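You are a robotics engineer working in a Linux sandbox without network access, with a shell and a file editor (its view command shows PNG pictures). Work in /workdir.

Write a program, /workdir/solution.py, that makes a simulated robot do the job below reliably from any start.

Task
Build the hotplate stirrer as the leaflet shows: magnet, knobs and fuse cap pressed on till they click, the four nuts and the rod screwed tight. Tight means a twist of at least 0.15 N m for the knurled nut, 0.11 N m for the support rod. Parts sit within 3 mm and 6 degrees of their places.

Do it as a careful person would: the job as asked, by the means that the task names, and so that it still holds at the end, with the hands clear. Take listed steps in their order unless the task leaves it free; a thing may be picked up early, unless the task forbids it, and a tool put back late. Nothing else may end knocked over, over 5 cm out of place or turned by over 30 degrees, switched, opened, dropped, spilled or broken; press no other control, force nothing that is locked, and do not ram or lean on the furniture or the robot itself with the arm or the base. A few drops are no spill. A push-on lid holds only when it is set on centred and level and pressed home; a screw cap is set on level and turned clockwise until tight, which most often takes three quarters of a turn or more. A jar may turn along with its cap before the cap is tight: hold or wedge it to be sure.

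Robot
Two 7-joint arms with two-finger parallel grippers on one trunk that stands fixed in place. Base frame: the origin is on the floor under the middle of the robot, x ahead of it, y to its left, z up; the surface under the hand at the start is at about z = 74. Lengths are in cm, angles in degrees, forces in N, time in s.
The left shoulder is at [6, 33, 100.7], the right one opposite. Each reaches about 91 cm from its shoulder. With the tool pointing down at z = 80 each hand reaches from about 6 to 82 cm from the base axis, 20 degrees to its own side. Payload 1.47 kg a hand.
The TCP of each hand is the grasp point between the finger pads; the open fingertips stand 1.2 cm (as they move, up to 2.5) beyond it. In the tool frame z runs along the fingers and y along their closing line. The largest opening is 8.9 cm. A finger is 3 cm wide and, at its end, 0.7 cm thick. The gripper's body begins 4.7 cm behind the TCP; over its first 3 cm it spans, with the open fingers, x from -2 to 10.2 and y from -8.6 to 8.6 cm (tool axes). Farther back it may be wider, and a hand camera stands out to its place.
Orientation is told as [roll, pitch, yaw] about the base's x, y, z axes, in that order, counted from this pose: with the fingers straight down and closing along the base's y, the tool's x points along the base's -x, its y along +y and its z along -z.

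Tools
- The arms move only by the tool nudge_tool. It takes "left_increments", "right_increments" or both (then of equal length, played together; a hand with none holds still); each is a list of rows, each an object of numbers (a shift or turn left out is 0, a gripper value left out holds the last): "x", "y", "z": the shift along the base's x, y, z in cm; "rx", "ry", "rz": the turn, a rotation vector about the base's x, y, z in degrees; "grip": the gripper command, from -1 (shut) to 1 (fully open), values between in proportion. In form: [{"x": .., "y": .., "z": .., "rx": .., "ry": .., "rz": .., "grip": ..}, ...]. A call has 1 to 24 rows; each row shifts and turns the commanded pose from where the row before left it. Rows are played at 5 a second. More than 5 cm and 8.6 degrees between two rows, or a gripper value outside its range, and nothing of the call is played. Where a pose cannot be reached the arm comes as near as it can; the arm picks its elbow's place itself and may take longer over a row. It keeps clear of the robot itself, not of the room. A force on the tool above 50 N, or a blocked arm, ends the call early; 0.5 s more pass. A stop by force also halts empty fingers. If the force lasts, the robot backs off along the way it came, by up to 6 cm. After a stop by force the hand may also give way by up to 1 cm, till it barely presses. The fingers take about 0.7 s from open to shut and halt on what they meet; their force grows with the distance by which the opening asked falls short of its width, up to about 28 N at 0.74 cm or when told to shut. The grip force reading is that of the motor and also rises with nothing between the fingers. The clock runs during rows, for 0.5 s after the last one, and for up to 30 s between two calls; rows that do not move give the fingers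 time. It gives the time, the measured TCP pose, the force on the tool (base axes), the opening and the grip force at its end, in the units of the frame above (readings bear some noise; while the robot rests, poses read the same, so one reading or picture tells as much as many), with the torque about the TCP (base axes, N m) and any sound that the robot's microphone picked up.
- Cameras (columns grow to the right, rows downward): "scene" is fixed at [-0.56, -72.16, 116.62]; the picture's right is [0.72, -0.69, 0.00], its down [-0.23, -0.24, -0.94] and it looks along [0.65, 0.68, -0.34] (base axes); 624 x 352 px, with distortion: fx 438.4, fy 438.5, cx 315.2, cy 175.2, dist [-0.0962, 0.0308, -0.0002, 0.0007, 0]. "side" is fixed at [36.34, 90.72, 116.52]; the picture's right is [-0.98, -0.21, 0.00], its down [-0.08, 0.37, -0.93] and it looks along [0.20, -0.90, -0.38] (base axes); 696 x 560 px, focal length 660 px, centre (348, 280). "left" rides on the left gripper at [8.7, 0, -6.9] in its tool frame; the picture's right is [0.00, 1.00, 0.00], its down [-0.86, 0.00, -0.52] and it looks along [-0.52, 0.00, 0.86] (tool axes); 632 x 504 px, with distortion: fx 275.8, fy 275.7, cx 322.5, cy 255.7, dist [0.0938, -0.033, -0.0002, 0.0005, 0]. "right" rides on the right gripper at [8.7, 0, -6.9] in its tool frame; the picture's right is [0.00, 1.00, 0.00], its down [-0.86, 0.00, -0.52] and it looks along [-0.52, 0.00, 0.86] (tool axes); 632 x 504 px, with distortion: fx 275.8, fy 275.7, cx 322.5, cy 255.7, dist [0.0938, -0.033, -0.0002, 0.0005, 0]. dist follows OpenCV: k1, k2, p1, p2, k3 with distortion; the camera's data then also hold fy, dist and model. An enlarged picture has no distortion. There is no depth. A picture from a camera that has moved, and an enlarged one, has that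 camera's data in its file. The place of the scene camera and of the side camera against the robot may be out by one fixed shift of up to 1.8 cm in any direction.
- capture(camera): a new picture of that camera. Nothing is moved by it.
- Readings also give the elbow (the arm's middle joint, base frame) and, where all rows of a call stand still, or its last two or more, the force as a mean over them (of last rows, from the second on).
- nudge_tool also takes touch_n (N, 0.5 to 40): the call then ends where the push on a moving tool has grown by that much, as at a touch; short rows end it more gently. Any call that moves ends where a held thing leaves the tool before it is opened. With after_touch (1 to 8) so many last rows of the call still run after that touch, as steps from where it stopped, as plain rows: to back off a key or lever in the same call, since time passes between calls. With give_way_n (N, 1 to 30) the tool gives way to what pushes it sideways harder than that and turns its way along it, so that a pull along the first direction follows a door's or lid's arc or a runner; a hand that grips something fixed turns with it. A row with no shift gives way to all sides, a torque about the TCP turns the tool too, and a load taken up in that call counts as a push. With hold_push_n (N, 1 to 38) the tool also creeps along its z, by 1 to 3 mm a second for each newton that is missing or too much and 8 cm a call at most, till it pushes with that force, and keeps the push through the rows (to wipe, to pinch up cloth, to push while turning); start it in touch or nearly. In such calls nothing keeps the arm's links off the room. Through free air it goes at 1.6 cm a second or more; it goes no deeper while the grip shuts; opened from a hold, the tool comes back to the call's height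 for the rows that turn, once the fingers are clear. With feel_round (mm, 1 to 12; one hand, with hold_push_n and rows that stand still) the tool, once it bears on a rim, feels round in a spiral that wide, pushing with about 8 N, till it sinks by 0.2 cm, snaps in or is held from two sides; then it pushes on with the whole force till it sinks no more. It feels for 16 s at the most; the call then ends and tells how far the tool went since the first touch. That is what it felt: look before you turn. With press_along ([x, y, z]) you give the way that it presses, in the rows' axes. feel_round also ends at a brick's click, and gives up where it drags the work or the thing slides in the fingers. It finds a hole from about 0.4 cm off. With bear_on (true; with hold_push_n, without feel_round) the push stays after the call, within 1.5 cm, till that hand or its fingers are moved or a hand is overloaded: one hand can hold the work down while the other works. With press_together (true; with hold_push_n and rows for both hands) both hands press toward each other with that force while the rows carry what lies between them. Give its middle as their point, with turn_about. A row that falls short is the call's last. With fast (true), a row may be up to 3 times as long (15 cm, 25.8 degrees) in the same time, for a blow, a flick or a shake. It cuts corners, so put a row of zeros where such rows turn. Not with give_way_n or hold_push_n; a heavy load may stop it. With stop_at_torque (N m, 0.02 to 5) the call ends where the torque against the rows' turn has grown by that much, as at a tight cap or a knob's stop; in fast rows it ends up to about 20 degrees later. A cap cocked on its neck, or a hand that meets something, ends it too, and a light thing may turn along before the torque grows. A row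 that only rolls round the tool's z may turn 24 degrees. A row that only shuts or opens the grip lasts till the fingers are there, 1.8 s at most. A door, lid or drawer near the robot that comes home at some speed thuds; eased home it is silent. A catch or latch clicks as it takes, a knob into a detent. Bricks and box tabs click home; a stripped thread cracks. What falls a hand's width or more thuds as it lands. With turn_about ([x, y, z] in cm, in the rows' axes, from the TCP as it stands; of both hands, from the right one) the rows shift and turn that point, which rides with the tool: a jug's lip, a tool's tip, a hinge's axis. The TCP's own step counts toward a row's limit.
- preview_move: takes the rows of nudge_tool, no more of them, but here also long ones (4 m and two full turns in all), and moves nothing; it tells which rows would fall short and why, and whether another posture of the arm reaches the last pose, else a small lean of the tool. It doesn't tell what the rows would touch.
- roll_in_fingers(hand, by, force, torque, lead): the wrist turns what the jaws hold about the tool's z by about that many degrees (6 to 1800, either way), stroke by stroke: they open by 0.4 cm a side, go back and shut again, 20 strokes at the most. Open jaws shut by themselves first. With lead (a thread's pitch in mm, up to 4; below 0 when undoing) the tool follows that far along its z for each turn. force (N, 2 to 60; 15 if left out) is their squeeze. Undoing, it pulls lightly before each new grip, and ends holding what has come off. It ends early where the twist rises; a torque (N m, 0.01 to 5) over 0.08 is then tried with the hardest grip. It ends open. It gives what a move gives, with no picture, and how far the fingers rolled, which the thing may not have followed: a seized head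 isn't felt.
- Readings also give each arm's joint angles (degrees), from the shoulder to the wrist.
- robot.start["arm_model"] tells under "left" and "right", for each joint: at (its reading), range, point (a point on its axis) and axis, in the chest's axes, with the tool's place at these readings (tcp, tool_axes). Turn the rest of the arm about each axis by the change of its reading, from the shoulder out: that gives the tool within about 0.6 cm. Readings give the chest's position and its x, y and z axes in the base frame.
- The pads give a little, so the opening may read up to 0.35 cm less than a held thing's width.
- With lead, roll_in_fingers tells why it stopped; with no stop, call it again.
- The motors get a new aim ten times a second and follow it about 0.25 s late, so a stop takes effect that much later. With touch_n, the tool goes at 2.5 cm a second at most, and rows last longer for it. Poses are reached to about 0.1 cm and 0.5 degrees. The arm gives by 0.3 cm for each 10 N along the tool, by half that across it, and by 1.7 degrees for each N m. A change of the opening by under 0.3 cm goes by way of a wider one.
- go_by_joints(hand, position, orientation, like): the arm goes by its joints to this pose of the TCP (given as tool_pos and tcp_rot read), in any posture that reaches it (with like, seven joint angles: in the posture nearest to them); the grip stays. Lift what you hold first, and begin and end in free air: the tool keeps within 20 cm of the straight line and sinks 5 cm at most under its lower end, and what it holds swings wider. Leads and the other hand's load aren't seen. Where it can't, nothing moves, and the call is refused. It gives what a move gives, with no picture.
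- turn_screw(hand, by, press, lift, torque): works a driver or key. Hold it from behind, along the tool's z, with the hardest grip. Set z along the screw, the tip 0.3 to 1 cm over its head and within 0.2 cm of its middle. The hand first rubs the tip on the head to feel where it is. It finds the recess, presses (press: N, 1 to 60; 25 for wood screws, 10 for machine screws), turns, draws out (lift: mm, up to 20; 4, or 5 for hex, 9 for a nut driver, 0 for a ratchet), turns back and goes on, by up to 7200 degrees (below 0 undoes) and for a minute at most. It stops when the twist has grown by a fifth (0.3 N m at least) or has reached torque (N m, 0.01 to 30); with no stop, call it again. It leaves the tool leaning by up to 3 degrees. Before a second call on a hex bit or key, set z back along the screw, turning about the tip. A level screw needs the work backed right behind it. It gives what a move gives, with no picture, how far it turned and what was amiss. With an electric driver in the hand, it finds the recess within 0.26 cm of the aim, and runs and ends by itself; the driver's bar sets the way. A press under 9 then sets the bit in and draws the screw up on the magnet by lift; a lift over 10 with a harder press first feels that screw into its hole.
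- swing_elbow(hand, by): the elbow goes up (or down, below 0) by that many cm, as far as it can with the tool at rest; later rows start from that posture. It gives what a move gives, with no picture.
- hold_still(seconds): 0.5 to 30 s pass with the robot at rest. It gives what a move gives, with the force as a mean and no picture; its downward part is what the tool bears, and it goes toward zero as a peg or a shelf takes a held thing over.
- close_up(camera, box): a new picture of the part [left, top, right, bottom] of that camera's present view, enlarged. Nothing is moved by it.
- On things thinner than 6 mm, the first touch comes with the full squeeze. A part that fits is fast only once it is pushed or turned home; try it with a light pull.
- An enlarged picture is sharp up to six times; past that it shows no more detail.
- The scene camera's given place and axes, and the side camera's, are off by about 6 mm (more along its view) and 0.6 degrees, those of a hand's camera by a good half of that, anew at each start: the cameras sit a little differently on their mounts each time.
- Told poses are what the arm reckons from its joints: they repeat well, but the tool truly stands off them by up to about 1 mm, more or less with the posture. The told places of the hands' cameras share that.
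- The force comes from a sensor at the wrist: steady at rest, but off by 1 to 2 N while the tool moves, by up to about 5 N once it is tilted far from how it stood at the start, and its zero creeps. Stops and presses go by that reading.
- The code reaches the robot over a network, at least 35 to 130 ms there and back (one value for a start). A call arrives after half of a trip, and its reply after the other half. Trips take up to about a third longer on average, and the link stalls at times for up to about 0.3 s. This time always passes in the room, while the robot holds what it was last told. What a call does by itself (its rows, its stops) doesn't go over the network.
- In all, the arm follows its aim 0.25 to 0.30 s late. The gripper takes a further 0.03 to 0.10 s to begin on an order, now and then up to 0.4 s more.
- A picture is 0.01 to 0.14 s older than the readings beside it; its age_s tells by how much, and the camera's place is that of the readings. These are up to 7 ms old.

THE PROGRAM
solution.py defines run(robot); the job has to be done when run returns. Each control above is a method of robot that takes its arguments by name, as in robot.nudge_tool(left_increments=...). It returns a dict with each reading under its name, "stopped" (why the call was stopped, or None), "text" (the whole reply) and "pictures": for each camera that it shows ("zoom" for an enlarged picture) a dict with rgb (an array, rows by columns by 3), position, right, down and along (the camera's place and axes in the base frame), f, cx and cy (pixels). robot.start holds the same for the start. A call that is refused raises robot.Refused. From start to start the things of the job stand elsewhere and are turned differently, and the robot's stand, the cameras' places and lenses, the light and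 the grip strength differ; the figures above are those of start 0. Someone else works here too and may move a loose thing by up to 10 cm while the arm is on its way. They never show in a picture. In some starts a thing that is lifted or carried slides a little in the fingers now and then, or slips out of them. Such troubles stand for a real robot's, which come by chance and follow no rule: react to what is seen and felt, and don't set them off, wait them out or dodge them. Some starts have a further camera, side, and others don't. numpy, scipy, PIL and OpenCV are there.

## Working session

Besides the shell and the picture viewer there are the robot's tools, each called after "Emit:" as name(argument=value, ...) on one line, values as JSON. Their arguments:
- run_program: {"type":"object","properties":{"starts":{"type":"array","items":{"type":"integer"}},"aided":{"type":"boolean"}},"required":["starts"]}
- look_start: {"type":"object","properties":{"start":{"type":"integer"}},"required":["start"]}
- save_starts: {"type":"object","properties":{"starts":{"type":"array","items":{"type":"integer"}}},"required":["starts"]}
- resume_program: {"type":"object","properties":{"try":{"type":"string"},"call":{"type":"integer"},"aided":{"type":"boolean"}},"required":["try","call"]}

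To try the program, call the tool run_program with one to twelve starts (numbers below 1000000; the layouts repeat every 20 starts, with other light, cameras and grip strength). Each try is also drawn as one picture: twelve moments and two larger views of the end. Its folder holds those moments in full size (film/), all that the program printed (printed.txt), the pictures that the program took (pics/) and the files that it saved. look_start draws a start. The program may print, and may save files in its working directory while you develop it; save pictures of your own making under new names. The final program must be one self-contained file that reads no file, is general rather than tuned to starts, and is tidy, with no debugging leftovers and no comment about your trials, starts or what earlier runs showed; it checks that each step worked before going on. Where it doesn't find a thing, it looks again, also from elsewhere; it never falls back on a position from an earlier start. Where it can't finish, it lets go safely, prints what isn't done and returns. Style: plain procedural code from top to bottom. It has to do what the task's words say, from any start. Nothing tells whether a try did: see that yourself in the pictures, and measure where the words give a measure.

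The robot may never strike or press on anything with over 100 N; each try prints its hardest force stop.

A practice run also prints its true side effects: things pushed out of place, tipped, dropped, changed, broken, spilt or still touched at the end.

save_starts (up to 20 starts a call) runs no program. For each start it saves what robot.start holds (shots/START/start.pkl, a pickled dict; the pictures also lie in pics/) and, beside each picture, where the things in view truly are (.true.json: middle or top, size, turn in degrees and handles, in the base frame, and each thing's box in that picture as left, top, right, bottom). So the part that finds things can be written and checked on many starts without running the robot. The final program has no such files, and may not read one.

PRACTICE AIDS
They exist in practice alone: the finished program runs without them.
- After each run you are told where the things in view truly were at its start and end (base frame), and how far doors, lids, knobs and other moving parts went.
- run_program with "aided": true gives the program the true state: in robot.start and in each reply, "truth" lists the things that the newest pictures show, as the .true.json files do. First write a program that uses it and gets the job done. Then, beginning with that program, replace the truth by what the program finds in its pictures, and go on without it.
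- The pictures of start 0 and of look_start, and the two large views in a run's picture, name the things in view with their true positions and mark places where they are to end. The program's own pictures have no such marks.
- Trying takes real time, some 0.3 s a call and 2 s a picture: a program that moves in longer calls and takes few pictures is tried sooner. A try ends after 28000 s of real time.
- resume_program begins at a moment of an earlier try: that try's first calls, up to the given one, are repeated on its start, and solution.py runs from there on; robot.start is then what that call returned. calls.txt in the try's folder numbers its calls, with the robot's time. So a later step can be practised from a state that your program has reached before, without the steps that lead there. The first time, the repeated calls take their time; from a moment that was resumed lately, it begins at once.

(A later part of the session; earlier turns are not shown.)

```bash
cd /workdir; cat dev_shim.py; cat sec.sh tr.sh; for s in 140 142 145 146 147 148 151 154 156 157 159; do echo == $s; grep -n -E "inject|LIDRESULT" runs/025_start$s/trace.txt | cut -c1-330; done
```

```text
# ======== development shim (not part of the final program)
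import time as _time, pickle as _pickle, os as _os, sys as _sys
np.set_printoptions(precision=2, suppress=True, linewidth=220)
_T0 = _time.time(); _D = dict(calls=0, t=0.0, n=0, log=open('trace.txt', 'w'), truth={})
_NAME = {'housing':'hotplate housing','top':'white top plate','board':'circuit board','panel':'control panel','motor':'stirrer motor','magnet':'ring magnet','red knob':'red knob','blue knob':'blue knob','cap':'fuse cap','spacer':'ceramic spacer','shield':'heat shield','heater':'heater plate','fuse':'fuse'}
def _log(*a):
    print('[%d %.0f %.0f]' % (_D['calls'], _D['t'], _time.time() - _T0), *a, file=_D['log'], flush=True)
class _Robot:
    def __init__(self, robot): self.r = robot; self.start = robot.start; self.Refused = robot.Refused
    def __getattr__(self, name):
        def call(**kw):
            try: reply = getattr(self.r, name)(**kw)
            except self.r.Refused as e:
                _log('REFUSED', name, e); raise
            if reply.get('time_s', 0) > CAP: raise KeyError('robot time cap')
            _D['calls'] += 1; _D['t'] = reply.get('time_s', _D['t'])
            if 'truth' in reply: _D['truth'] = reply['truth']
            extra = [l[:170] for l in reply['text'].split('\n') if not l.startswith(('left', 'right', 'time', 'chest', 'stopped', 'stops so'))]
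            if name != 'close_up':
                hs = [h for h in ('left', 'right') if h + '_increments' in kw or kw.get('hand') == h]
                n = len(kw.get(hs[0] + '_increments', [])) if hs else 0
                opts = {k: (np.round(v, 1).tolist() if isinstance(v, list) else v) for k, v in kw.items() if not k.endswith('increments') and k not in ('press_along', 'like')}
                _log('   .', name[:5], n, opts or '', *['%s %s %s F%s T%s w%.2f/%.0f q%s' % (h[0], reply[h + '_tool_pos'], reply[h + '_tcp_rot'], reply.get(h + '_mean force', reply[h + '_ft_force']), reply[h + '_torque'], reply[h + '_width'], reply[h + '_finger_force'], [round(q) for q in reply[h + '_joint angles']]) for h in hs], (reply['stopped'] or '')[:90], extra or '')
            return reply
        return call
def _pp(kind, pose):
    return '%s yaw %.1f tilt %.1f' % (middle_of(kind, pose), heading(pose[:3, 0]), tilt_of(pose))
def _kind(shape): return next((k for k, s in SHAPES.items() if s is shape), None)
def _draw(view, shape, pose):
    im = (255 * (view['rgb'] / 255.) ** .7).astype(np.uint8)
    P, N, _ = visible_edges(view, shape, pose)
    if len(P) >= 3:
        off, cl = nearest_edges(view, P, N, shape['rough']); px, sc = project(view, P)
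        for p, o, c, s in zip(px, off, cl, sc):
            cv2.circle(im, tuple(int(v) for v in np.round(p * 8)), 11, (0, 255, 0) if c > .5 and abs(o) < 1.3 * max(shape['rough'], .8 / s) else (255, 0, 255), -1, cv2.LINE_AA, 3)
    return cv2.resize(im, (474, 378), interpolation=cv2.INTER_AREA)
def _report(tag, views, kind, guess, pose, support, extra=None):
    _D['n'] += 1
    tr = [t for t in _D['truth'] if t['name'] == _NAME.get(kind)]
    tr = min(tr, key=lambda t: gap(t['centre'], middle_of(kind, pose))) if tr else None
    _log(tag, '#%d' % _D['n'], kind, _pp(kind, pose), 'support %.2f' % support, 'moved', middle_of(kind, pose) - guess, ('TRUE %s %.0f T%.0f' % (tr['centre'], wrapped(tr['yaw'] + 90), tr['tilt'])) if tr else '')
    _os.makedirs('fits', exist_ok=True)
    cv2.imwrite('fits/%03d_%s_%s.jpg' % (_D['n'], tag, kind.replace(' ', '')), np.hstack([_draw(v, SHAPES[kind], pose) for v in views])[..., ::-1])
    slim = [dict({k: v[k] for k in ('camera', 'f', 'centre', 'hidden_by', 'tool')}, png=cv2.imencode('.jpg', v['rgb'], [cv2.IMWRITE_JPEG_QUALITY, 96])[1]) for v in views]
    _pickle.dump(dict(tag=tag, kind=kind, views=slim, guess=guess, pose=pose, support=support, truth=tr, extra=extra), open('fits/%03d.pkl' % _D['n'], 'wb'))
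_fit, _measure = fit, measure
def fit(views, shape, guess, slack, reach=0.3, axes=np.eye(3)):
    pose, support = _fit(views, shape, guess, slack, reach, axes); who = _sys._getframe(1).f_code.co_name
    if who in ('check_hold', 'track_housing', 'seen_home', 'lower_plate'):
        _report(who, views, _kind(shape), middle_of(_kind(shape), guess), pose, support, (guess, slack, reach, axes))
    return pose, support
def measure(views, kind, middle, span):
    pose, support = _measure(views, kind, middle, span)
    if _sys._getframe(1).f_code.co_name == 'inspect': _report('inspect', views, kind, middle, pose, support)
    return pose, support
def _wrap(name, after=None):
    inner = globals()[name]
    def outer(job, *a, **k):
        t0 = _time.process_time()
        if not after: _log(name, *[x['kind'] if isinstance(x, dict) and 'kind' in x else x for x in a if isinstance(x, (str, tuple)) or (isinstance(x, dict) and 'kind' in x)])
        try: out = inner(job, *a, **k)
        except Exception as e:
            if name in ('build_in', 'set_housing', 'recover'): _log('TROUBLE in', name, repr(e))
            raise
        if after: _log(name, after(job, out, *a), 'cpu %.1f' % (_time.process_time() - t0))
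        return out
    globals()[name] = outer
for _n in ('pick', 'lift', 'put_in', 'set_down', 'let_go', 'screw_down', 'press_home', 'recover', 'build_in', 'set_housing', 'carry_top', 'ease', 'set_aside', 'tighten_nut', 'tighten_rod'): _wrap(_n)
_wrap('plan', lambda job, m, *a: m and '%s cost %.1f lean %.0f drop %.2f take %s w%.0f put %s w%.0f' % (m['hand'], m['cost'], 180 - tilt_of(m['grasp']['pose']), m['grasp']['drop'], m['take'][:3, 3], winding(job, m['hand'], m['take']), m['put'][:3, 3], winding(job, m['hand'], m['put'])))
_wrap('survey', lambda job, out: ' '.join('%s(%.0f,%.0f)' % (t['kind'], *t['pose'][:2, 3]) for t in job['things'] if 'seat' not in t) + ' calibrated %s' % job['calibrated'])
_wrap('housing_place', lambda job, out: out[:2, 3] - things_of(job, 'housing')[0]['pose'][:2, 3])
_wrap('helping_pose', lambda job, out, *a: '%s z%s x%s' % (out[:3, 3], out[:3, 2], out[:3, 0]))
_wrap('free_windings', lambda job, out, *a: out)
_wrap('plate_way', lambda job, out, *a: ' '.join('%s %s z%s x%s' % (h, o[:3, 3], o[:3, 2], o[:3, 0]) for h, o in out[1].items()))
_persevere, _new_job, _run = persevere, new_job, run
def persevere(job, step):
    _pickle.dump({k: v for k, v in job.items() if k != 'robot'}, open('job_%03d_%s.pkl' % (_D['calls'], step[0].replace(' ', '')), 'wb'))
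    _persevere(job, step)
    _log('DONE', step[0])
def new_job(robot):
    if not RESUME: return _new_job(robot)
    job = _pickle.load(open(RESUME, 'rb')); job['robot'] = robot; note(job, robot.start); return job
def run(robot):
    global STEPS
    STEPS = pick_steps(robot, STEPS)
    try: _run(_Robot(robot))
    finally: print('robot time %.0f, real %.0f, cpu %.0f, calls %d, MB %d' % (_D['t'], _time.time() - _T0, _time.process_time(), _D['calls'], __import__('resource').getrusage(0).ru_maxrss / 1024))
#!/bin/bash
# sec.sh run_start from_call to_call [width]
awk -v a=$2 -v b=$3 '{n=substr($1,2)+0; if (n>=a && n<=b) print}' /workdir/runs/$1/trace.txt | sed -E 's/ q\[[^]]*\]//g; s/ T\[[^]]*\]//g; s/   \. nudge//; s/^\[([0-9]+) ([0-9]+) [0-9]+\]/\1/; s/\x27//g; s/, /,/g; s/hold_push_n/HP/; s/press_together: True/PT/; s/turn_about/ta/; s/stopped in row/STOP/' | cut -c1-${4:-230}
#!/bin/bash
# summary of a run's traces: tr.sh 017
for d in /workdir/runs/$1_start*; do echo "== $(basename $d): $(grep -c DONE $d/trace.txt) done; $(tail -1 $d/printed.txt)"; grep -h "TROUBLE\|REFUSED" $d/trace.txt | cut -c1-${2:-170}; grep -A6 Traceback $d/printed.txt | tail -3; done
== 140
284:[237 433 1018] lower_plate inject [-0.14 -0.14  0.  ] seat [50.17  1.35 81.45] 0.9269666803930817
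299:[253 465 1149] LIDRESULT False [('housing', [47.9, 1.4, 78.7], -89.0, 0), ('r plate', [50.1, 1.4, 82.7], -89.0, 0), ('p plate', [50.2, 0.5, 82.9], -88.0, 5)]
321:[269 495 1207] lower_plate inject [-0. -0.  0.] seat [50.12  1.33 81.45] 0.7704729771194687
336:[285 527 1319] LIDRESULT False [('housing', [48.0, 1.4, 78.7], -89.0, 0), ('r plate', [50.1, 1.4, 82.7], -89.0, 0), ('p plate', [50.0, 0.7, 82.9], -89.0, 5)]
376:[314 588 1425] lower_plate inject [-0. -0.  0.] seat [50.12  1.33 81.45] 0.7704729771194676
388:[326 614 1539] LIDRESULT True [('housing', [48.0, 1.4, 78.7], -89.0, 0), ('r plate', [50.1, 1.4, 82.7], -90.0, 0), ('p plate', [50.1, 0.7, 82.9], -89.0, 5)]
== 142
247:[207 360 943] lower_plate inject [ 0.14 -0.14  0.  ] seat [52.63  0.96 81.45] -2.5261175712579256
262:[223 391 1084] LIDRESULT False [('housing', [50.6, 1.1, 78.7], -92.0, 0), ('r plate', [52.6, 1.0, 82.7], -92.0, 0), ('p plate', [52.5, -0.1, 82.9], -91.0, 5)]
364:[299 528 1358] lower_plate inject [ 0. -0.  0.] seat [52.66  1.04 81.45] -2.4771914539050215
376:[311 554 1458] LIDRESULT True [('housing', [50.6, 1.1, 78.7], -92.0, 0), ('r plate', [52.6, 1.1, 82.7], -92.0, 0), ('p plate', [52.5, 0.0, 82.9], -91.0, 5)]
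== 145
295:[245 428 1017] lower_plate inject [0. 0. 0.] seat [51.67  2.44 81.45] 4.93160124595297
307:[257 454 1131] LIDRESULT True [('housing', [49.5, 2.4, 78.7], -85.0, 0), ('r plate', [51.6, 2.5, 82.7], -85.0, 0), ('p plate', [51.1, 1.4, 83.3], -85.0, 7)]
== 146
291:[252 476 1130] lower_plate inject [0. 0. 0.] seat [53.24  6.37 81.45] -2.1103246037415784
309:[270 513 1258] LIDRESULT False [('housing', [51.0, 6.5, 78.7], -92.0, 0), ('r plate', [53.1, 6.4, 82.7], -92.0, 0), ('p plate', [53.1, 5.3, 82.9], -92.0, 5)]
329:[284 540 1316] lower_plate inject [0. 0. 0.] seat [53.17  6.37 81.45] -2.1363333456281772
344:[300 572 1424] LIDRESULT False [('housing', [51.0, 6.5, 78.7], -92.0, 0), ('r plate', [53.1, 6.5, 82.7], -92.0, 0), ('p plate', [53.0, 5.8, 82.9], -92.0, 4)]
386:[331 632 1529] lower_plate inject [0. 0. 0.] seat [53.17  6.37 81.45] -2.136333345628173
398:[343 659 1637] LIDRESULT True [('housing', [51.0, 6.5, 78.7], -92.0, 0), ('r plate', [53.2, 6.3, 82.7], -92.0, 0), ('p plate', [53.2, 6.0, 82.9], -92.0, 4)]
== 147
413:[349 660 1462] lower_plate inject [-0. -0.  0.] seat [ 56.68 -10.48  81.45] 1.8996102251104912
430:[367 699 1587] LIDRESULT False [('housing', [54.6, -10.8, 78.7], -88.0, 0), ('r plate', [56.8, -10.7, 82.7], -89.0, 0), ('p plate', [56.0, -12.0, 83.3], -89.0, 8)]
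456:[387 736 1658] lower_plate inject [-0. -0.  0.] seat [ 56.91 -10.87  81.45] 1.7330950363998632
473:[405 776 1783] LIDRESULT False [('housing', [54.6, -10.8, 78.7], -88.0, 0), ('r plate', [56.8, -10.9, 82.7], -88.0, 0), ('p plate', [56.9, -11.3, 82.9], -88.0, 4)]
497:[423 810 1847] lower_plate inject [-0. -0.  0.] seat [ 56.91 -10.87  81.45] 1.7330950363998598
509:[435 836 1944] LIDRESULT True [('housing', [54.7, -10.8, 78.7], -88.0, 0), ('r plate', [56.8, -10.9, 82.7], -88.0, 0), ('p plate', [57.0, -11.0, 82.7], -88.0, 0)]
== 148
262:[225 420 1005] lower_plate inject [-0.25  0.25  0.  ] seat [58.22  2.99 81.45] 4.7142798160720725
274:[237 446 1118] LIDRESULT True [('housing', [56.1, 2.9, 78.7], -85.0, 0), ('r plate', [58.2, 3.2, 82.7], -85.0, 0), ('p plate', [58.1, 3.8, 82.9], -87.0, 4)]
== 151
302:[258 484 1136] lower_plate inject [0.14 0.14 0.  ] seat [46.25  6.32 81.45] 4.0713338380350566
314:[270 511 1245] LIDRESULT True [('housing', [44.2, 6.2, 78.7], -86.0, 0), ('r plate', [46.4, 6.4, 82.7], -176.0, 0), ('p plate', [46.3, 6.3, 82.7], -86.0, 0)]
== 154
253:[224 418 990] lower_plate inject [-0. -0.  0.] seat [51.64 -3.66 81.45] -0.8551925457776077
268:[240 449 1120] LIDRESULT False [('housing', [49.6, -3.4, 78.7], -91.0, 0), ('r plate', [51.7, -3.4, 82.7], -91.0, 0), ('p plate', [51.6, -4.2, 82.9], -91.0, 5)]
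== 156
262:[214 403 1068] lower_plate inject [0.   0.35 0.  ] seat [53.91  0.86 81.45] 1.8067043294786878
277:[230 434 1203] LIDRESULT False [('housing', [51.8, 0.9, 78.7], -88.0, 0), ('r plate', [53.8, 1.0, 82.7], -88.0, 0), ('p plate', [53.9, 0.2, 82.9], -88.0, 5)]
301:[248 464 1269] lower_plate inject [0. 0. 0.] seat [53.93  0.88 81.45] 1.7185972552510802
313:[260 490 1380] LIDRESULT True [('housing', [51.8, 0.9, 78.7], -88.0, 0), ('r plate', [53.9, 1.0, 82.7], -89.0, 0), ('p plate', [53.9, -0.1, 82.9], -88.0, 5)]
== 157
311:[256 440 1099] lower_plate inject [0. 0. 0.] seat [48.23 -8.27 81.45] -4.010736681037475
326:[272 470 1231] LIDRESULT True [('housing', [46.1, -8.0, 78.7], -94.0, 0), ('r plate', [48.2, -8.2, 82.7], -94.0, 0), ('p plate', [48.1, -8.4, 82.7], -94.0, 0)]
== 159
268:[224 398 1011] lower_plate inject [0. 0. 0.] seat [54.25  1.02 81.45] -3.9083866215651173
280:[236 424 1134] LIDRESULT True [('housing', [52.0, 1.1, 78.7], -94.0, 0), ('r plate', [54.1, 1.0, 82.7], -94.0, 0), ('p plate', [54.0, 0.0, 82.9], -93.0, 5)]
```

```bash
cd /workdir; ./sec.sh 025_start159 255 290 330; echo; ./sec.sh 025_start145 284 310 330
```

```text
(no output)
```

```bash
cd /workdir; ./sec.sh 025_start151 292 316 330; echo; ./sec.sh 025_start157 305 328 330; cat tmp/src_024/80_top.py | sed -n 45,130p
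```

```text
def play_both(job, rows, **options):
    """Plays up to 24 rows for each hand together. Tells whether they were stopped."""
    return bool(note(job, job['robot'].nudge_tool(**{hand + '_increments': rows[hand] for hand in SIDE}, **options))['stopped'])


def shift_both(job, plate, outward, up, count, **options):
    """Moves both hands apart, across the plate, and up."""
    steps = {hand: (side * outward * plate[:3, 1] + [0, 0, up]) / count for hand, side in SIDE.items()}
    return play_both(job, {hand: [dict(zip('xyz', map(float, steps[hand])))] * count for hand in SIDE}, **options)


def fingertips(job):
    return [carry(tool_of(job, hand), [0, 0, tip_reach(0)]) for hand in SIDE]


def between_hands(job):
    """A frame that goes with both hands: midway between them, with its y toward the left one."""
    left, right = fingertips(job)
    return flat_pose(*(left + right) / 2, heading(left - right) - 90)


def carry_between(job, plate, hold, poses, **options):
    """Moves the plate through some poses while the hands press on it. Tells whether it got to the last one."""
    for done in range(0, len(poses), 14):
        start, part = between_hands(job) @ hold, poses[done:done + 14]
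        rows = rows_along([pose @ pose_of([0, 0, 1.5]) for pose in [start] + part])
        middle = carry(start, [0, 0, 1.5]) - tool_of(job, 'right')[:3, 3]
        stopped = play_both(job, dict(left=rows, right=rows), hold_push_n=SQUEEZE, press_together=True, turn_about=middle.tolist(), **options)
        plate['pose'] = between_hands(job) @ hold
        if gap(*fingertips(job)) < job['span'] - 1.2:
            raise RuntimeError('the top plate has left the hands')
        if stopped or np.linalg.norm(plate['pose'][:3, 3] - part[-1][:3, 3]) > 1.3:
            return False
    return True


def lower_plate(job, plate, seat):
    """Measures the held plate and the housing under it, and lowers the plate till it is down over the heater."""
    housing = things_of(job, 'housing')[0]
    views = [look(job, hand, subject=plate) for hand in SIDE]
    pose, support = fit(views, SHAPES['top'], plate['pose'], [0.5, 0.3, 0.3, 2, 4, 2], 0.5)
    if support > 0.5:
        plate['pose'] = pose
    hold = np.linalg.inv(between_hands(job)) @ plate['pose']
    for view in views:
        view['hidden_by'] = [(SHAPES['top'], pose)] + [solid for solid in view['hidden_by'] if solid[0] is not SHAPES['housing']]
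    seen = fit(views, SHAPES['housing'], housing['pose'], [0.2, 0.2, 0.03, 0.05, 0.05, 1], 0.25)[0]
    seat = seen @ np.linalg.inv(housing['pose']) @ seat
    set_pose(job, housing, seen)
    for shift in [np.zeros(3)] + [0.3 * direction(way) for way in (0, 180, 90, 270, 45, 225, 135, 315)]:
        above = shifted(seat, shift + [0, 0, 1.4])
        level = shifted(above, [0, 0, max(0, plate['pose'][2, 3] - above[2, 3])])
        carry_between(job, plate, hold, between(plate['pose'], level, 0.4) + between(level, above, 0.6))
        carry_between(job, plate, hold, between(above, shifted(above, [0, 0, -1.6]), 0.12), touch_n=4)
        if plate['pose'][2, 3] < seat[2, 3] + 0.35:
            return


def carry_top(job, plate, seat):
    """Takes the top plate between the shut fingers of both hands, and sets it over the heater."""
    start = min(like_poses('top', plate['pose']), key=lambda pose: abs(heading(pose[:3, 0])))
    seat = squared_up('top', start, seat)
    stations, holds = plate_way(job, start, seat, all_but(job, plate))
    take_turn(job, 'left')
    for hand, side in SIDE.items():
        job['hand'], ready = hand, start @ shifted(holds[hand], [0, side * 0.7, 3.0])
        travel(job, hand, ready, 0)
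        settle(job, hand, ready)
    try:
        if shift_both(job, start, 0, -3.0, 10, touch_n=4):
            raise RuntimeError('the fingers met something at the top plate')
        shift_both(job, start, -0.65, 0, 4)
        job['span'] = gap(*fingertips(job))
        carry_between(job, plate, np.linalg.inv(between_hands(job)) @ start, [start] * 4)
        hold = np.linalg.inv(between_hands(job)) @ start
        if carry_between(job, plate, hold, between(start, stations[1], 0.3) + stations[2:]):
            lower_plate(job, plate, seat)
        else:
            passed = np.argmin([off_by(plate['pose'], station) for station in stations])
            carry_between(job, plate, hold, stations[passed:0:-1] + between(stations[1], start, 0.2))
    finally:
        shift_both(job, between_hands(job), 0.6, 0, 3)
        shift_both(job, start, 0, 6, 4)
        park(job, 'right')
```

```bash
cd /workdir; ./sec.sh 025_start159 212 240 330; echo; ./sec.sh 025_start145 236 258 330
```

```text
212  9  l [54.2,0.95,100.64] [0.0,0.2,76.4] F[-0.2,0.1,-0.2] w2.72/0  
213 inspect #34 heater [54.25  1.02 82.69] yaw 86.1 tilt 0.0 support 0.82 moved [ 0.06  0.07 -0.01] TRUE [54.2,1.0,82.7] -4 T0
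213 plate_way left [0.   7.84 3.7 ] z[ 0.   -0.14 -0.99] x[ 1. -0.  0.] right [-0.75 -8.15  3.4 ] z[ 0.33  0.28 -0.9 ] x[ 0.94 -0.    0.34] cpu 1.5
214  15  l [70.01,29.93,82.98] [8.2,-0.1,177.5] F[0.1,-0.4,-0.6] w0.00/21  
215  1  l [70.07,29.94,82.95] [8.2,-0.1,178.0] F[0.1,0.0,-0.2] w0.00/21  
216  24  r [68.1,9.89,83.44] [-15.4,18.8,177.8] F[-0.3,0.4,-2.2] w0.00/22  
217  2  r [68.61,12.61,82.57] [-16.0,19.6,178.1] F[-0.4,0.7,-2.2] w0.00/23  
218  1  r [68.72,12.6,82.68] [-15.9,20.2,177.6] F[-0.2,0.6,-2.2] w0.00/23  
219  10 {touch_n: 4} l [70.08,29.93,79.99] [8.2,-0.1,178.0] F[0.2,-0.1,0.0] w0.00/20 r [68.76,12.59,79.67] [-16.0,20.2,177.6] F[0.1,0.4,-2.0] w0.00/22  
220  4  l [70.04,29.63,79.95] [8.0,-0.1,178.2] F[-0.1,3.5,-0.5] w0.00/20 r [68.79,12.88,79.65] [-15.7,20.1,177.5] F[-0.4,-3.1,-1.9] w0.00/22  
221  4 {HP: 16,PT,ta: [1.0,8.5,-2.0]} l [70.0,29.76,80.06] [7.2,-0.1,178.9] F[0.62,11.58,-0.29] w0.00/21 r [69.29,13.06,79.65] [-15.1,20.1,177.2] F[-1.82,-11.62,-0.55] w0.00/22  
222  14 {HP: 16,PT,ta: [0.5,8.3,-2.0]} l [68.9,24.03,88.55] [7.0,-0.1,178.6] F[1.1,15.0,-1.0] w0.00/21 r [68.1,7.34,88.09] [-14.9,20.1,176.8] F[-1.0,-14.8,-3.5] w0.00/22  
223  14 {HP: 16,PT,ta: [0.5,8.3,-2.0]} l [63.08,7.33,88.65] [6.9,0.0,177.2] F[1.2,16.0,-1.3] w0.00/20 r [61.41,-9.28,88.3] [-14.9,20.4,174.8] F[-1.4,-15.7,-3.6] w0.00/22  
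224  8 {HP: 16,PT,ta: [1.0,8.3,-2.0]} l [54.74,9.35,88.09] [7.0,-0.2,178.5] F[0.9,16.1,-1.2] w0.00/21 r [53.52,-7.33,87.75] [-15.2,20.0,176.3] F[-0.8,-15.9,-3.5] w0.00/23  
224 lower_plate inject [0. 0. 0.] seat [54.25  1.02 81.45] -3.9083866215651173
226 lower_plate #35 top [54.5   1.13 85.55] yaw -2.4 tilt 0.9 support 0.84 moved [0.26 0.14 0.04] TRUE [54.5,1.1,85.5] -2 T1
227  6 {HP: 16,PT,ta: [1.0,8.5,-2.0]} l [54.58,9.27,86.5] [6.9,0.4,177.1] F[1.2,16.6,-1.3] w0.00/21 r [52.96,-7.38,86.13] [-15.1,20.9,174.9] F[-1.4,-16.0,-3.5] w0.00/22  
228  14 {HP: 16,PT,ta: [1.2,8.4,-2.0]} l [54.88,9.08,85.64] [7.0,0.4,176.9] F[0.1,15.6,-1.5] w0.00/21 r [53.21,-7.55,85.23] [-15.3,20.8,174.9] F[-3.6,-16.1,-3.9] w0.00/22  
229  14 {HP: 16,PT,ta: [1.2,8.4,-2.0]} l [54.94,9.05,85.34] [7.3,0.6,176.6] F[-1.5,15.8,-0.7] w0.00/21 r [53.21,-7.59,85.04] [-15.0,20.9,174.9] F[-7.2,-18.6,-1.6] w0.00/22  
230  14 {HP: 16,PT,ta: [1.3,8.4,-2.0]} l [54.95,9.03,85.2] [7.1,0.6,176.5] F[-4.4,14.4,2.6] w0.00/21 r [53.19,-7.6,84.89] [-15.5,21.1,175.1] F[-10.9,-18.5,3.7] w0.00/22  
231  14 {HP: 16,PT,ta: [1.3,8.4,-2.0]} l [55.0,9.29,85.15] [7.0,0.9,177.1] F[-3.3,16.7,4.7] w0.00/21 r [53.43,-7.37,84.68] [-16.1,21.4,174.9] F[-6.3,-16.8,3.5] w0.00/22  
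232  14 {HP: 16,PT,ta: [1.2,8.5,-1.9]} l [54.93,9.31,85.12] [7.4,0.9,176.9] F[-0.4,17.5,5.3] w0.00/21 r [53.28,-7.34,84.7] [-15.9,21.2,174.6] F[-0.6,-15.2,2.1] w0.00/22  
233  3  l [54.86,9.3,85.11] [7.7,1.0,176.5] F[2.0,8.2,3.3] w0.00/21 r [53.14,-7.4,84.69] [-16.0,21.1,175.1] F[0.2,-7.1,-0.6] w0.00/23  
234  4  l [54.62,9.31,90.68] [7.5,0.7,176.5] F[0.7,7.4,-1.3] w0.00/20 r [53.05,-7.4,90.39] [-15.7,20.9,175.3] F[-0.8,-6.9,-3.8] w0.00/23  
235  19  r [56.68,-56.12,104.25] [-0.5,-0.3,126.5] F[-0.2,-0.6,0.0] w0.00/23  
236 seen_home #36 top [54.12  0.92 82.78] yaw -3.4 tilt 0.7 support 0.68 moved [-0.06 -0.04  0.18] TRUE [54.0,0.0,82.9] -3 T5
236 LIDRESULT True [(housing,[52.0,1.1,78.7],-94.0,0),(r plate,[54.1,1.0,82.7],-94.0,0),(p plate,[54.0,0.0,82.9],-93.0,5)]
236 DONE top
237  23  l [56.78,56.69,104.08] [-0.2,-0.1,-133.6] F[0.1,0.2,0.2] w0.00/21  

236  1  l [64.95,31.26,82.79] [8.2,0.3,-178.8] F[-0.5,-0.4,-0.2] w0.00/20  
237  24  r [65.13,10.62,82.93] [-33.6,0.8,-177.6] F[-0.4,0.5,-0.3] w0.00/22  
238  2  r [65.51,13.31,82.09] [-35.0,-0.1,-178.9] F[-0.3,0.6,0.1] w0.00/22  
239  1  r [65.37,13.24,82.1] [-35.0,-0.1,-178.9] F[-0.3,0.9,0.0] w0.00/22  
240  10 {touch_n: 4} l [64.93,31.24,79.76] [8.2,0.3,-178.8] F[-0.2,-0.3,-0.1] w0.00/21 r [65.33,13.23,79.15] [-35.0,-0.1,-178.4] F[-0.4,0.7,0.4] w0.00/22  
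241  4  l [64.93,30.83,79.82] [8.0,0.3,-178.6] F[-0.1,3.0,0.1] w0.00/21 r [65.43,13.69,79.07] [-34.9,-0.1,-178.4] F[-0.5,-2.4,-0.1] w0.00/21  
242  4 {HP: 16,PT,ta: [-0.3,9.0,-1.6]} l [64.94,30.89,79.86] [7.2,0.4,-177.8] F[-0.47,11.48,-0.14] w0.00/21 r [65.97,13.8,79.08] [-34.4,0.1,-178.9] F[-0.39,-11.36,0.81] w0.00/21  
243  14 {HP: 16,PT,ta: [-0.8,8.9,-1.6]} l [64.87,24.97,88.56] [7.1,0.1,-176.6] F[-0.8,13.6,-1.6] w0.00/20 r [66.03,7.87,87.72] [-34.3,0.2,-178.3] F[0.3,-13.0,-1.3] w0.00/22  
244  14 {HP: 16,PT,ta: [-0.9,8.9,-1.5]} l [60.22,8.55,88.45] [7.5,0.2,-173.7] F[-2.0,16.1,-1.7] w0.00/21 r [62.01,-8.49,88.07] [-34.1,0.4,-175.5] F[1.7,-15.2,-0.7] w0.00/21  
245  8 {HP: 16,PT,ta: [-1.2,8.9,-1.8]} l [50.81,10.47,87.95] [6.0,0.2,-172.5] F[-2.2,16.7,-1.7] w0.00/20 r [53.01,-6.49,87.34] [-35.6,0.1,-174.5] F[2.0,-16.4,-1.5] w0.00/22  
245 lower_plate inject [0. 0. 0.] seat [51.67  2.44 81.45] 4.93160124595297
247 lower_plate #34 top [51.89  2.28 85.58] yaw 7.6 tilt 1.3 support 0.87 moved [ 0.3  -0.09  0.09] TRUE [52.0,2.3,85.6] 8 T1
248  6 {HP: 16,PT,ta: [-1.1,8.8,-1.6]} l [50.91,10.69,86.46] [5.0,0.6,-175.4] F[-1.7,17.3,-1.4] w0.00/21 r [52.33,-6.38,85.35] [-37.0,0.9,-176.9] F[1.0,-16.7,-1.5] w0.00/22  
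249  14 {HP: 16,PT,ta: [-0.7,8.9,-1.3]} l [51.17,10.56,85.72] [5.5,0.5,-175.4] F[-2.9,16.3,-1.3] w0.00/21 r [52.54,-6.51,84.72] [-36.4,0.8,-176.7] F[-1.0,-15.4,-2.1] w0.00/21  
250  14 {HP: 16,PT,ta: [-0.7,8.8,-1.4]} l [51.25,10.62,85.38] [5.5,0.4,-175.4] F[-5.9,16.6,0.0] w0.00/20 r [52.63,-6.46,84.38] [-36.3,0.8,-176.3] F[-4.2,-16.1,-0.4] w0.00/22  
251  14 {HP: 16,PT,ta: [-0.7,8.9,-1.4]} l [51.16,10.6,85.13] [6.0,0.7,-175.4] F[-10.1,18.7,5.0] w0.00/21 r [52.6,-6.47,84.24] [-36.4,1.0,-176.2] F[-6.8,-15.4,4.6] w0.00/22  
252  14 {HP: 16,PT,ta: [-0.7,8.8,-1.4]} l [51.31,10.6,85.02] [5.9,1.0,-175.4] F[-8.7,18.6,6.1] w0.00/20 r [52.76,-6.46,84.16] [-36.3,1.2,-176.4] F[-3.5,-14.7,3.9] w0.00/21  
253  14 {HP: 16,PT,ta: [-0.7,8.8,-1.4]} l [51.2,10.65,85.01] [5.9,1.0,-175.2] F[-1.6,16.0,3.3] w0.00/21 r [52.72,-6.44,84.14] [-36.6,0.9,-176.8] F[-0.1,-14.3,4.0] w0.00/21  
254  3  l [51.12,10.58,85.01] [5.8,1.1,-175.4] F[0.2,8.3,1.3] w0.00/21 r [52.55,-6.49,84.06] [-36.8,1.1,-176.6] F[1.6,-6.8,3.8] w0.00/21  
255  4  l [51.05,10.56,90.87] [5.7,1.0,-175.6] F[-0.8,7.3,-1.6] w0.00/21 r [52.35,-6.52,89.74] [-36.6,0.8,-176.5] F[0.4,-6.9,-1.9] w0.00/22  
256  19  r [56.43,-56.21,104.06] [-0.4,-0.5,141.5] F[-0.3,-0.3,-0.1] w0.00/22  
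257 seen_home #35 top [51.63  2.47 82.67] yaw 5.3 tilt 1.6 support 0.68 moved [-0.04 -0.05  0.07] TRUE [51.1,1.4,83.3] 5 T7
257 LIDRESULT True [(housing,[49.5,2.4,78.7],-85.0,0),(r plate,[51.6,2.5,82.7],-85.0,0),(p plate,[51.1,1.4,83.3],-85.0,7)]
257 DONE top
258  23  l [56.73,56.62,103.97] [0.0,0.1,-125.0] F[-0.3,-0.4,-0.4] w0.00/20  
```

```bash
cd /workdir; ./sec.sh 025_start151 252 272 330; echo; ./sec.sh 025_start157 250 274 330
```

```text
252  1  r [58.07,18.01,82.97] [-8.1,10.0,179.7] F[0.3,0.1,-0.5] w0.00/22  
253  10 {touch_n: 4} l [58.44,35.14,79.99] [7.8,0.1,-179.8] F[-0.2,-0.1,0.0] w0.00/21 r [57.96,18.0,79.94] [-8.0,10.0,179.7] F[0.3,0.1,-0.3] w0.00/22  
254  4  l [58.46,34.77,80.01] [7.7,0.1,-179.7] F[0.1,3.2,-0.1] w0.00/20 r [58.07,18.61,80.08] [-8.1,10.1,179.7] F[0.8,-2.1,1.8] w0.00/21  
255  4 {HP: 16,PT,ta: [0.4,8.0,-2.5]} l [58.47,34.74,80.15] [7.4,0.1,-179.3] F[-0.2,11.83,1.23] w0.00/20 r [58.28,18.79,80.1] [-7.1,10.0,179.7] F[-2.46,-12.74,5.37] w0.00/21  
256  14 {HP: 16,PT,ta: [0.2,7.8,-2.5]} l [57.47,28.92,88.67] [7.3,-0.1,-178.8] F[-0.2,12.6,-0.3] w0.00/21 r [57.45,13.1,88.0] [-7.0,9.9,-179.5] F[-0.3,-13.0,-3.2] w0.00/22  
257  14 {HP: 16,PT,ta: [0.1,7.8,-2.2]} l [51.57,12.48,88.74] [9.8,0.0,-175.4] F[-0.8,14.0,-1.0] w0.00/21 r [52.29,-3.35,88.97] [-4.8,9.9,-175.8] F[0.5,-14.3,-2.3] w0.00/22  
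258  6 {HP: 16,PT,ta: [-0.3,7.7,-2.6]} l [45.6,14.32,88.19] [8.7,0.0,-174.4] F[-1.4,16.5,-0.4] w0.00/21 r [46.59,-1.45,88.21] [-5.4,9.4,-175.1] F[1.0,-16.7,-2.9] w0.00/22  
258 lower_plate inject [0.14 0.14 0.  ] seat [46.25  6.32 81.45] 4.0713338380350566
260 lower_plate #35 top [46.36  6.18 85.41] yaw 5.3 tilt 1.8 support 0.86 moved [ 0.2  -0.05 -0.08] TRUE [46.3,6.1,85.4] 5 T2
261  6 {HP: 16,PT,ta: [-0.2,7.6,-2.6]} l [45.69,14.69,86.51] [10.1,1.1,-175.5] F[-0.7,16.0,-1.3] w0.00/21 r [46.37,-1.08,86.84] [-4.0,10.8,-176.0] F[1.0,-15.9,-2.2] w0.00/22  
262  14 {HP: 16,PT,ta: [-0.0,7.6,-2.7]} l [46.0,14.51,85.72] [10.2,1.0,-176.0] F[-2.2,15.7,-1.3] w0.00/20 r [46.61,-1.26,86.17] [-3.5,10.7,-176.1] F[-1.4,-17.0,-1.8] w0.00/21  
263  14 {HP: 16,PT,ta: [0.0,7.5,-2.8]} l [46.03,14.6,85.28] [10.2,0.9,-176.2] F[-4.8,14.4,-1.1] w0.00/21 r [46.64,-1.18,85.72] [-3.7,10.6,-176.3] F[-1.4,-17.0,-1.8] w0.00/22  
264  14 {HP: 16,PT,ta: [0.0,7.6,-2.8]} l [46.05,14.48,85.22] [10.1,1.1,-176.0] F[-5.5,13.2,1.1] w0.00/20 r [46.64,-1.32,85.61] [-4.0,11.0,-175.8] F[-6.5,-20.3,3.9] w0.00/21  
265  14 {HP: 16,PT,ta: [0.0,7.6,-2.8]} l [46.09,14.76,85.16] [10.3,1.1,-175.7] F[-3.9,15.4,4.6] w0.00/21 r [46.66,-1.03,85.62] [-4.2,10.9,-175.9] F[-5.0,-18.4,5.0] w0.00/21  
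266  14 {HP: 16,PT,ta: [0.0,7.6,-2.8]} l [46.01,14.77,85.18] [9.9,1.1,-175.0] F[-0.2,17.3,5.6] w0.00/20 r [46.65,-1.03,85.61] [-4.5,11.1,-176.0] F[0.3,-15.5,4.0] w0.00/22  
267  3  l [45.93,14.82,85.15] [10.5,1.4,-175.4] F[0.1,6.7,3.1] w0.00/21 r [46.54,-1.08,85.6] [-5.0,11.2,-175.7] F[1.5,-6.5,1.0] w0.00/21  
268  4  l [45.79,14.79,90.84] [10.2,1.3,-175.6] F[-0.6,6.0,-1.5] w0.00/21 r [46.42,-1.08,91.36] [-5.0,11.1,-175.6] F[0.6,-6.2,-2.2] w0.00/22  
269  21  r [56.91,-56.36,104.24] [-0.6,0.3,121.2] F[0.4,0.1,-0.5] w0.00/21  
270 seen_home #36 top [46.28  6.31 82.72] yaw 4.1 tilt 0.5 support 0.99 moved [-0.06 -0.07  0.12] TRUE [46.3,6.3,82.7] 4 T0
270 LIDRESULT True [(housing,[44.2,6.2,78.7],-86.0,0),(r plate,[46.4,6.4,82.7],-176.0,0),(p plate,[46.3,6.3,82.7],-86.0,0)]
270 DONE top
271  22  l [56.77,56.71,103.92] [-0.1,0.2,-128.6] F[0.0,-0.3,0.0] w0.00/20  

250  1  r [62.82,3.56,83.08] [-8.2,-0.1,178.2] F[-0.1,-0.3,0.2] w0.00/15  
251  10 {touch_n: 4} l [63.37,20.67,80.02] [7.9,0.0,178.1] F[-0.2,-0.3,-0.2] w0.00/15 r [62.81,3.53,80.07] [-8.2,0.0,178.2] F[0.1,-0.1,0.6] w0.00/16  
252  4  l [63.4,20.11,80.08] [7.9,0.1,178.1] F[-0.2,1.0,-0.3] w0.00/15 r [62.9,4.19,80.12] [-8.1,0.0,178.2] F[0.1,-1.8,1.4] w0.00/16  
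253  4 {HP: 16,PT,ta: [0.2,8.0,-2.4]} l [63.55,20.13,80.08] [7.1,0.1,178.9] F[-0.23,10.61,0.46] w0.00/15 r [63.18,4.33,80.13] [-7.3,0.3,178.2] F[-1.43,-11.59,3.12] w0.00/16  
254  14 {HP: 16,PT,ta: [-0.1,7.8,-2.4]} l [63.64,14.06,88.36] [7.2,-0.2,178.6] F[0.1,14.5,-0.6] w0.00/16 r [63.12,-1.7,88.2] [-6.9,0.0,177.7] F[-0.8,-14.6,-1.4] w0.00/16  
255  14 {HP: 16,PT,ta: [-0.0,7.8,-2.3]} l [59.52,-2.39,88.55] [7.5,0.2,176.5] F[0.4,16.0,-1.8] w0.00/14 r [58.19,-18.06,88.9] [-6.2,0.5,175.4] F[-0.6,-16.5,-0.6] w0.00/16  
256  9 {HP: 16,PT,ta: [0.4,7.8,-2.5]} l [48.87,-0.35,87.96] [6.9,-0.2,177.7] F[-0.1,16.7,-0.9] w0.00/15 r [47.89,-16.07,88.08] [-7.4,0.0,176.7] F[-0.2,-17.1,-1.2] w0.00/16  
256 lower_plate inject [0. 0. 0.] seat [48.23 -8.27 81.45] -4.010736681037475
258 lower_plate #35 top [48.29 -8.36 85.38] yaw -3.9 tilt 0.9 support 0.77 moved [ 0.2  -0.11 -0.09] TRUE [48.3,-8.4,85.3] -3 T1
259  4 {HP: 16,PT,ta: [0.4,7.7,-2.5]} l [48.76,-0.28,86.66] [6.0,0.1,177.7] F[0.1,16.4,-0.7] w0.00/15 r [47.75,-15.98,86.54] [-8.3,0.3,176.5] F[-0.4,-16.8,-1.4] w0.00/16  
260  14 {HP: 16,PT,ta: [0.4,7.7,-2.4]} l [49.09,-0.34,85.85] [5.9,0.0,177.7] F[-1.8,18.6,1.0] w0.00/15 r [48.05,-16.05,85.67] [-8.4,0.2,176.7] F[-1.2,-13.4,-1.7] w0.00/16  
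261  14 {HP: 16,PT,ta: [0.4,7.7,-2.4]} l [49.15,-0.38,85.61] [5.9,0.0,177.6] F[-3.3,19.2,2.6] w0.00/15 r [48.06,-16.08,85.48] [-8.1,0.3,176.8] F[-5.2,-14.2,1.6] w0.00/16  
262  14 {HP: 16,PT,ta: [0.5,7.7,-2.4]} l [49.15,-0.33,85.34] [6.5,0.0,177.5] F[-6.6,19.1,6.7] w0.00/15 r [48.14,-16.1,85.35] [-8.4,0.5,176.9] F[-6.8,-13.1,6.4] w0.00/15  
263  14 {HP: 16,PT,ta: [0.4,7.8,-2.4]} l [49.11,-0.35,85.35] [6.1,0.2,177.6] F[-4.8,18.8,8.7] w0.00/15 r [48.09,-16.11,85.35] [-8.8,0.7,176.9] F[-4.5,-12.9,9.6] w0.00/16  
264  14 {HP: 16,PT,ta: [0.4,7.8,-2.4]} l [49.1,-0.35,85.36] [5.7,0.4,177.7] F[0.1,18.1,9.2] w0.00/15 r [48.1,-16.14,85.32] [-9.8,0.9,176.8] F[-3.0,-14.4,15.6] w0.00/16  
265  3  l [49.1,-0.33,85.35] [6.1,0.6,177.5] F[3.2,7.1,5.7] w0.00/15 r [48.1,-16.19,85.32] [-10.2,1.1,177.3] F[0.4,-3.4,12.8] w0.00/16  
266  4  l [48.62,-0.75,90.91] [6.2,0.3,177.1] F[-0.3,-0.4,-0.2] w0.00/15 r [47.81,-16.13,90.62] [-9.9,0.6,177.4] F[0.1,-0.3,0.5] w0.00/16  
267  16  r [56.74,-56.66,103.88] [0.2,-0.3,132.7] F[-0.1,0.0,0.7] w0.00/16  
268 seen_home #36 top [48.24 -8.25 82.93] yaw -4.3 tilt 0.3 support 0.99 moved [ 0.06 -0.09  0.33] TRUE [48.1,-8.4,82.7] -4 T0
269  6  l [48.17,-8.08,100.62] [0.2,-0.1,155.9] F[-0.6,-0.1,-0.1] w0.00/15  
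271  10  l [48.21,-8.21,100.64] [0.0,0.0,95.6] F[-0.4,-0.5,-0.1] w0.00/15  
272 inspect #37 top [48.04 -8.44 82.77] yaw 85.9 tilt 0.0 support 0.99 moved [-0.14 -0.27  0.17] TRUE [48.1,-8.4,82.7] -4 T0
272 LIDRESULT True [(housing,[46.1,-8.0,78.7],-94.0,0),(r plate,[48.2,-8.2,82.7],-94.0,0),(p plate,[48.1,-8.4,82.7],-94.0,0)]
272 DONE top
273  23  l [56.75,56.66,103.97] [0.1,-0.1,164.7] F[-0.2,-0.5,-0.1] w0.00/16  
```

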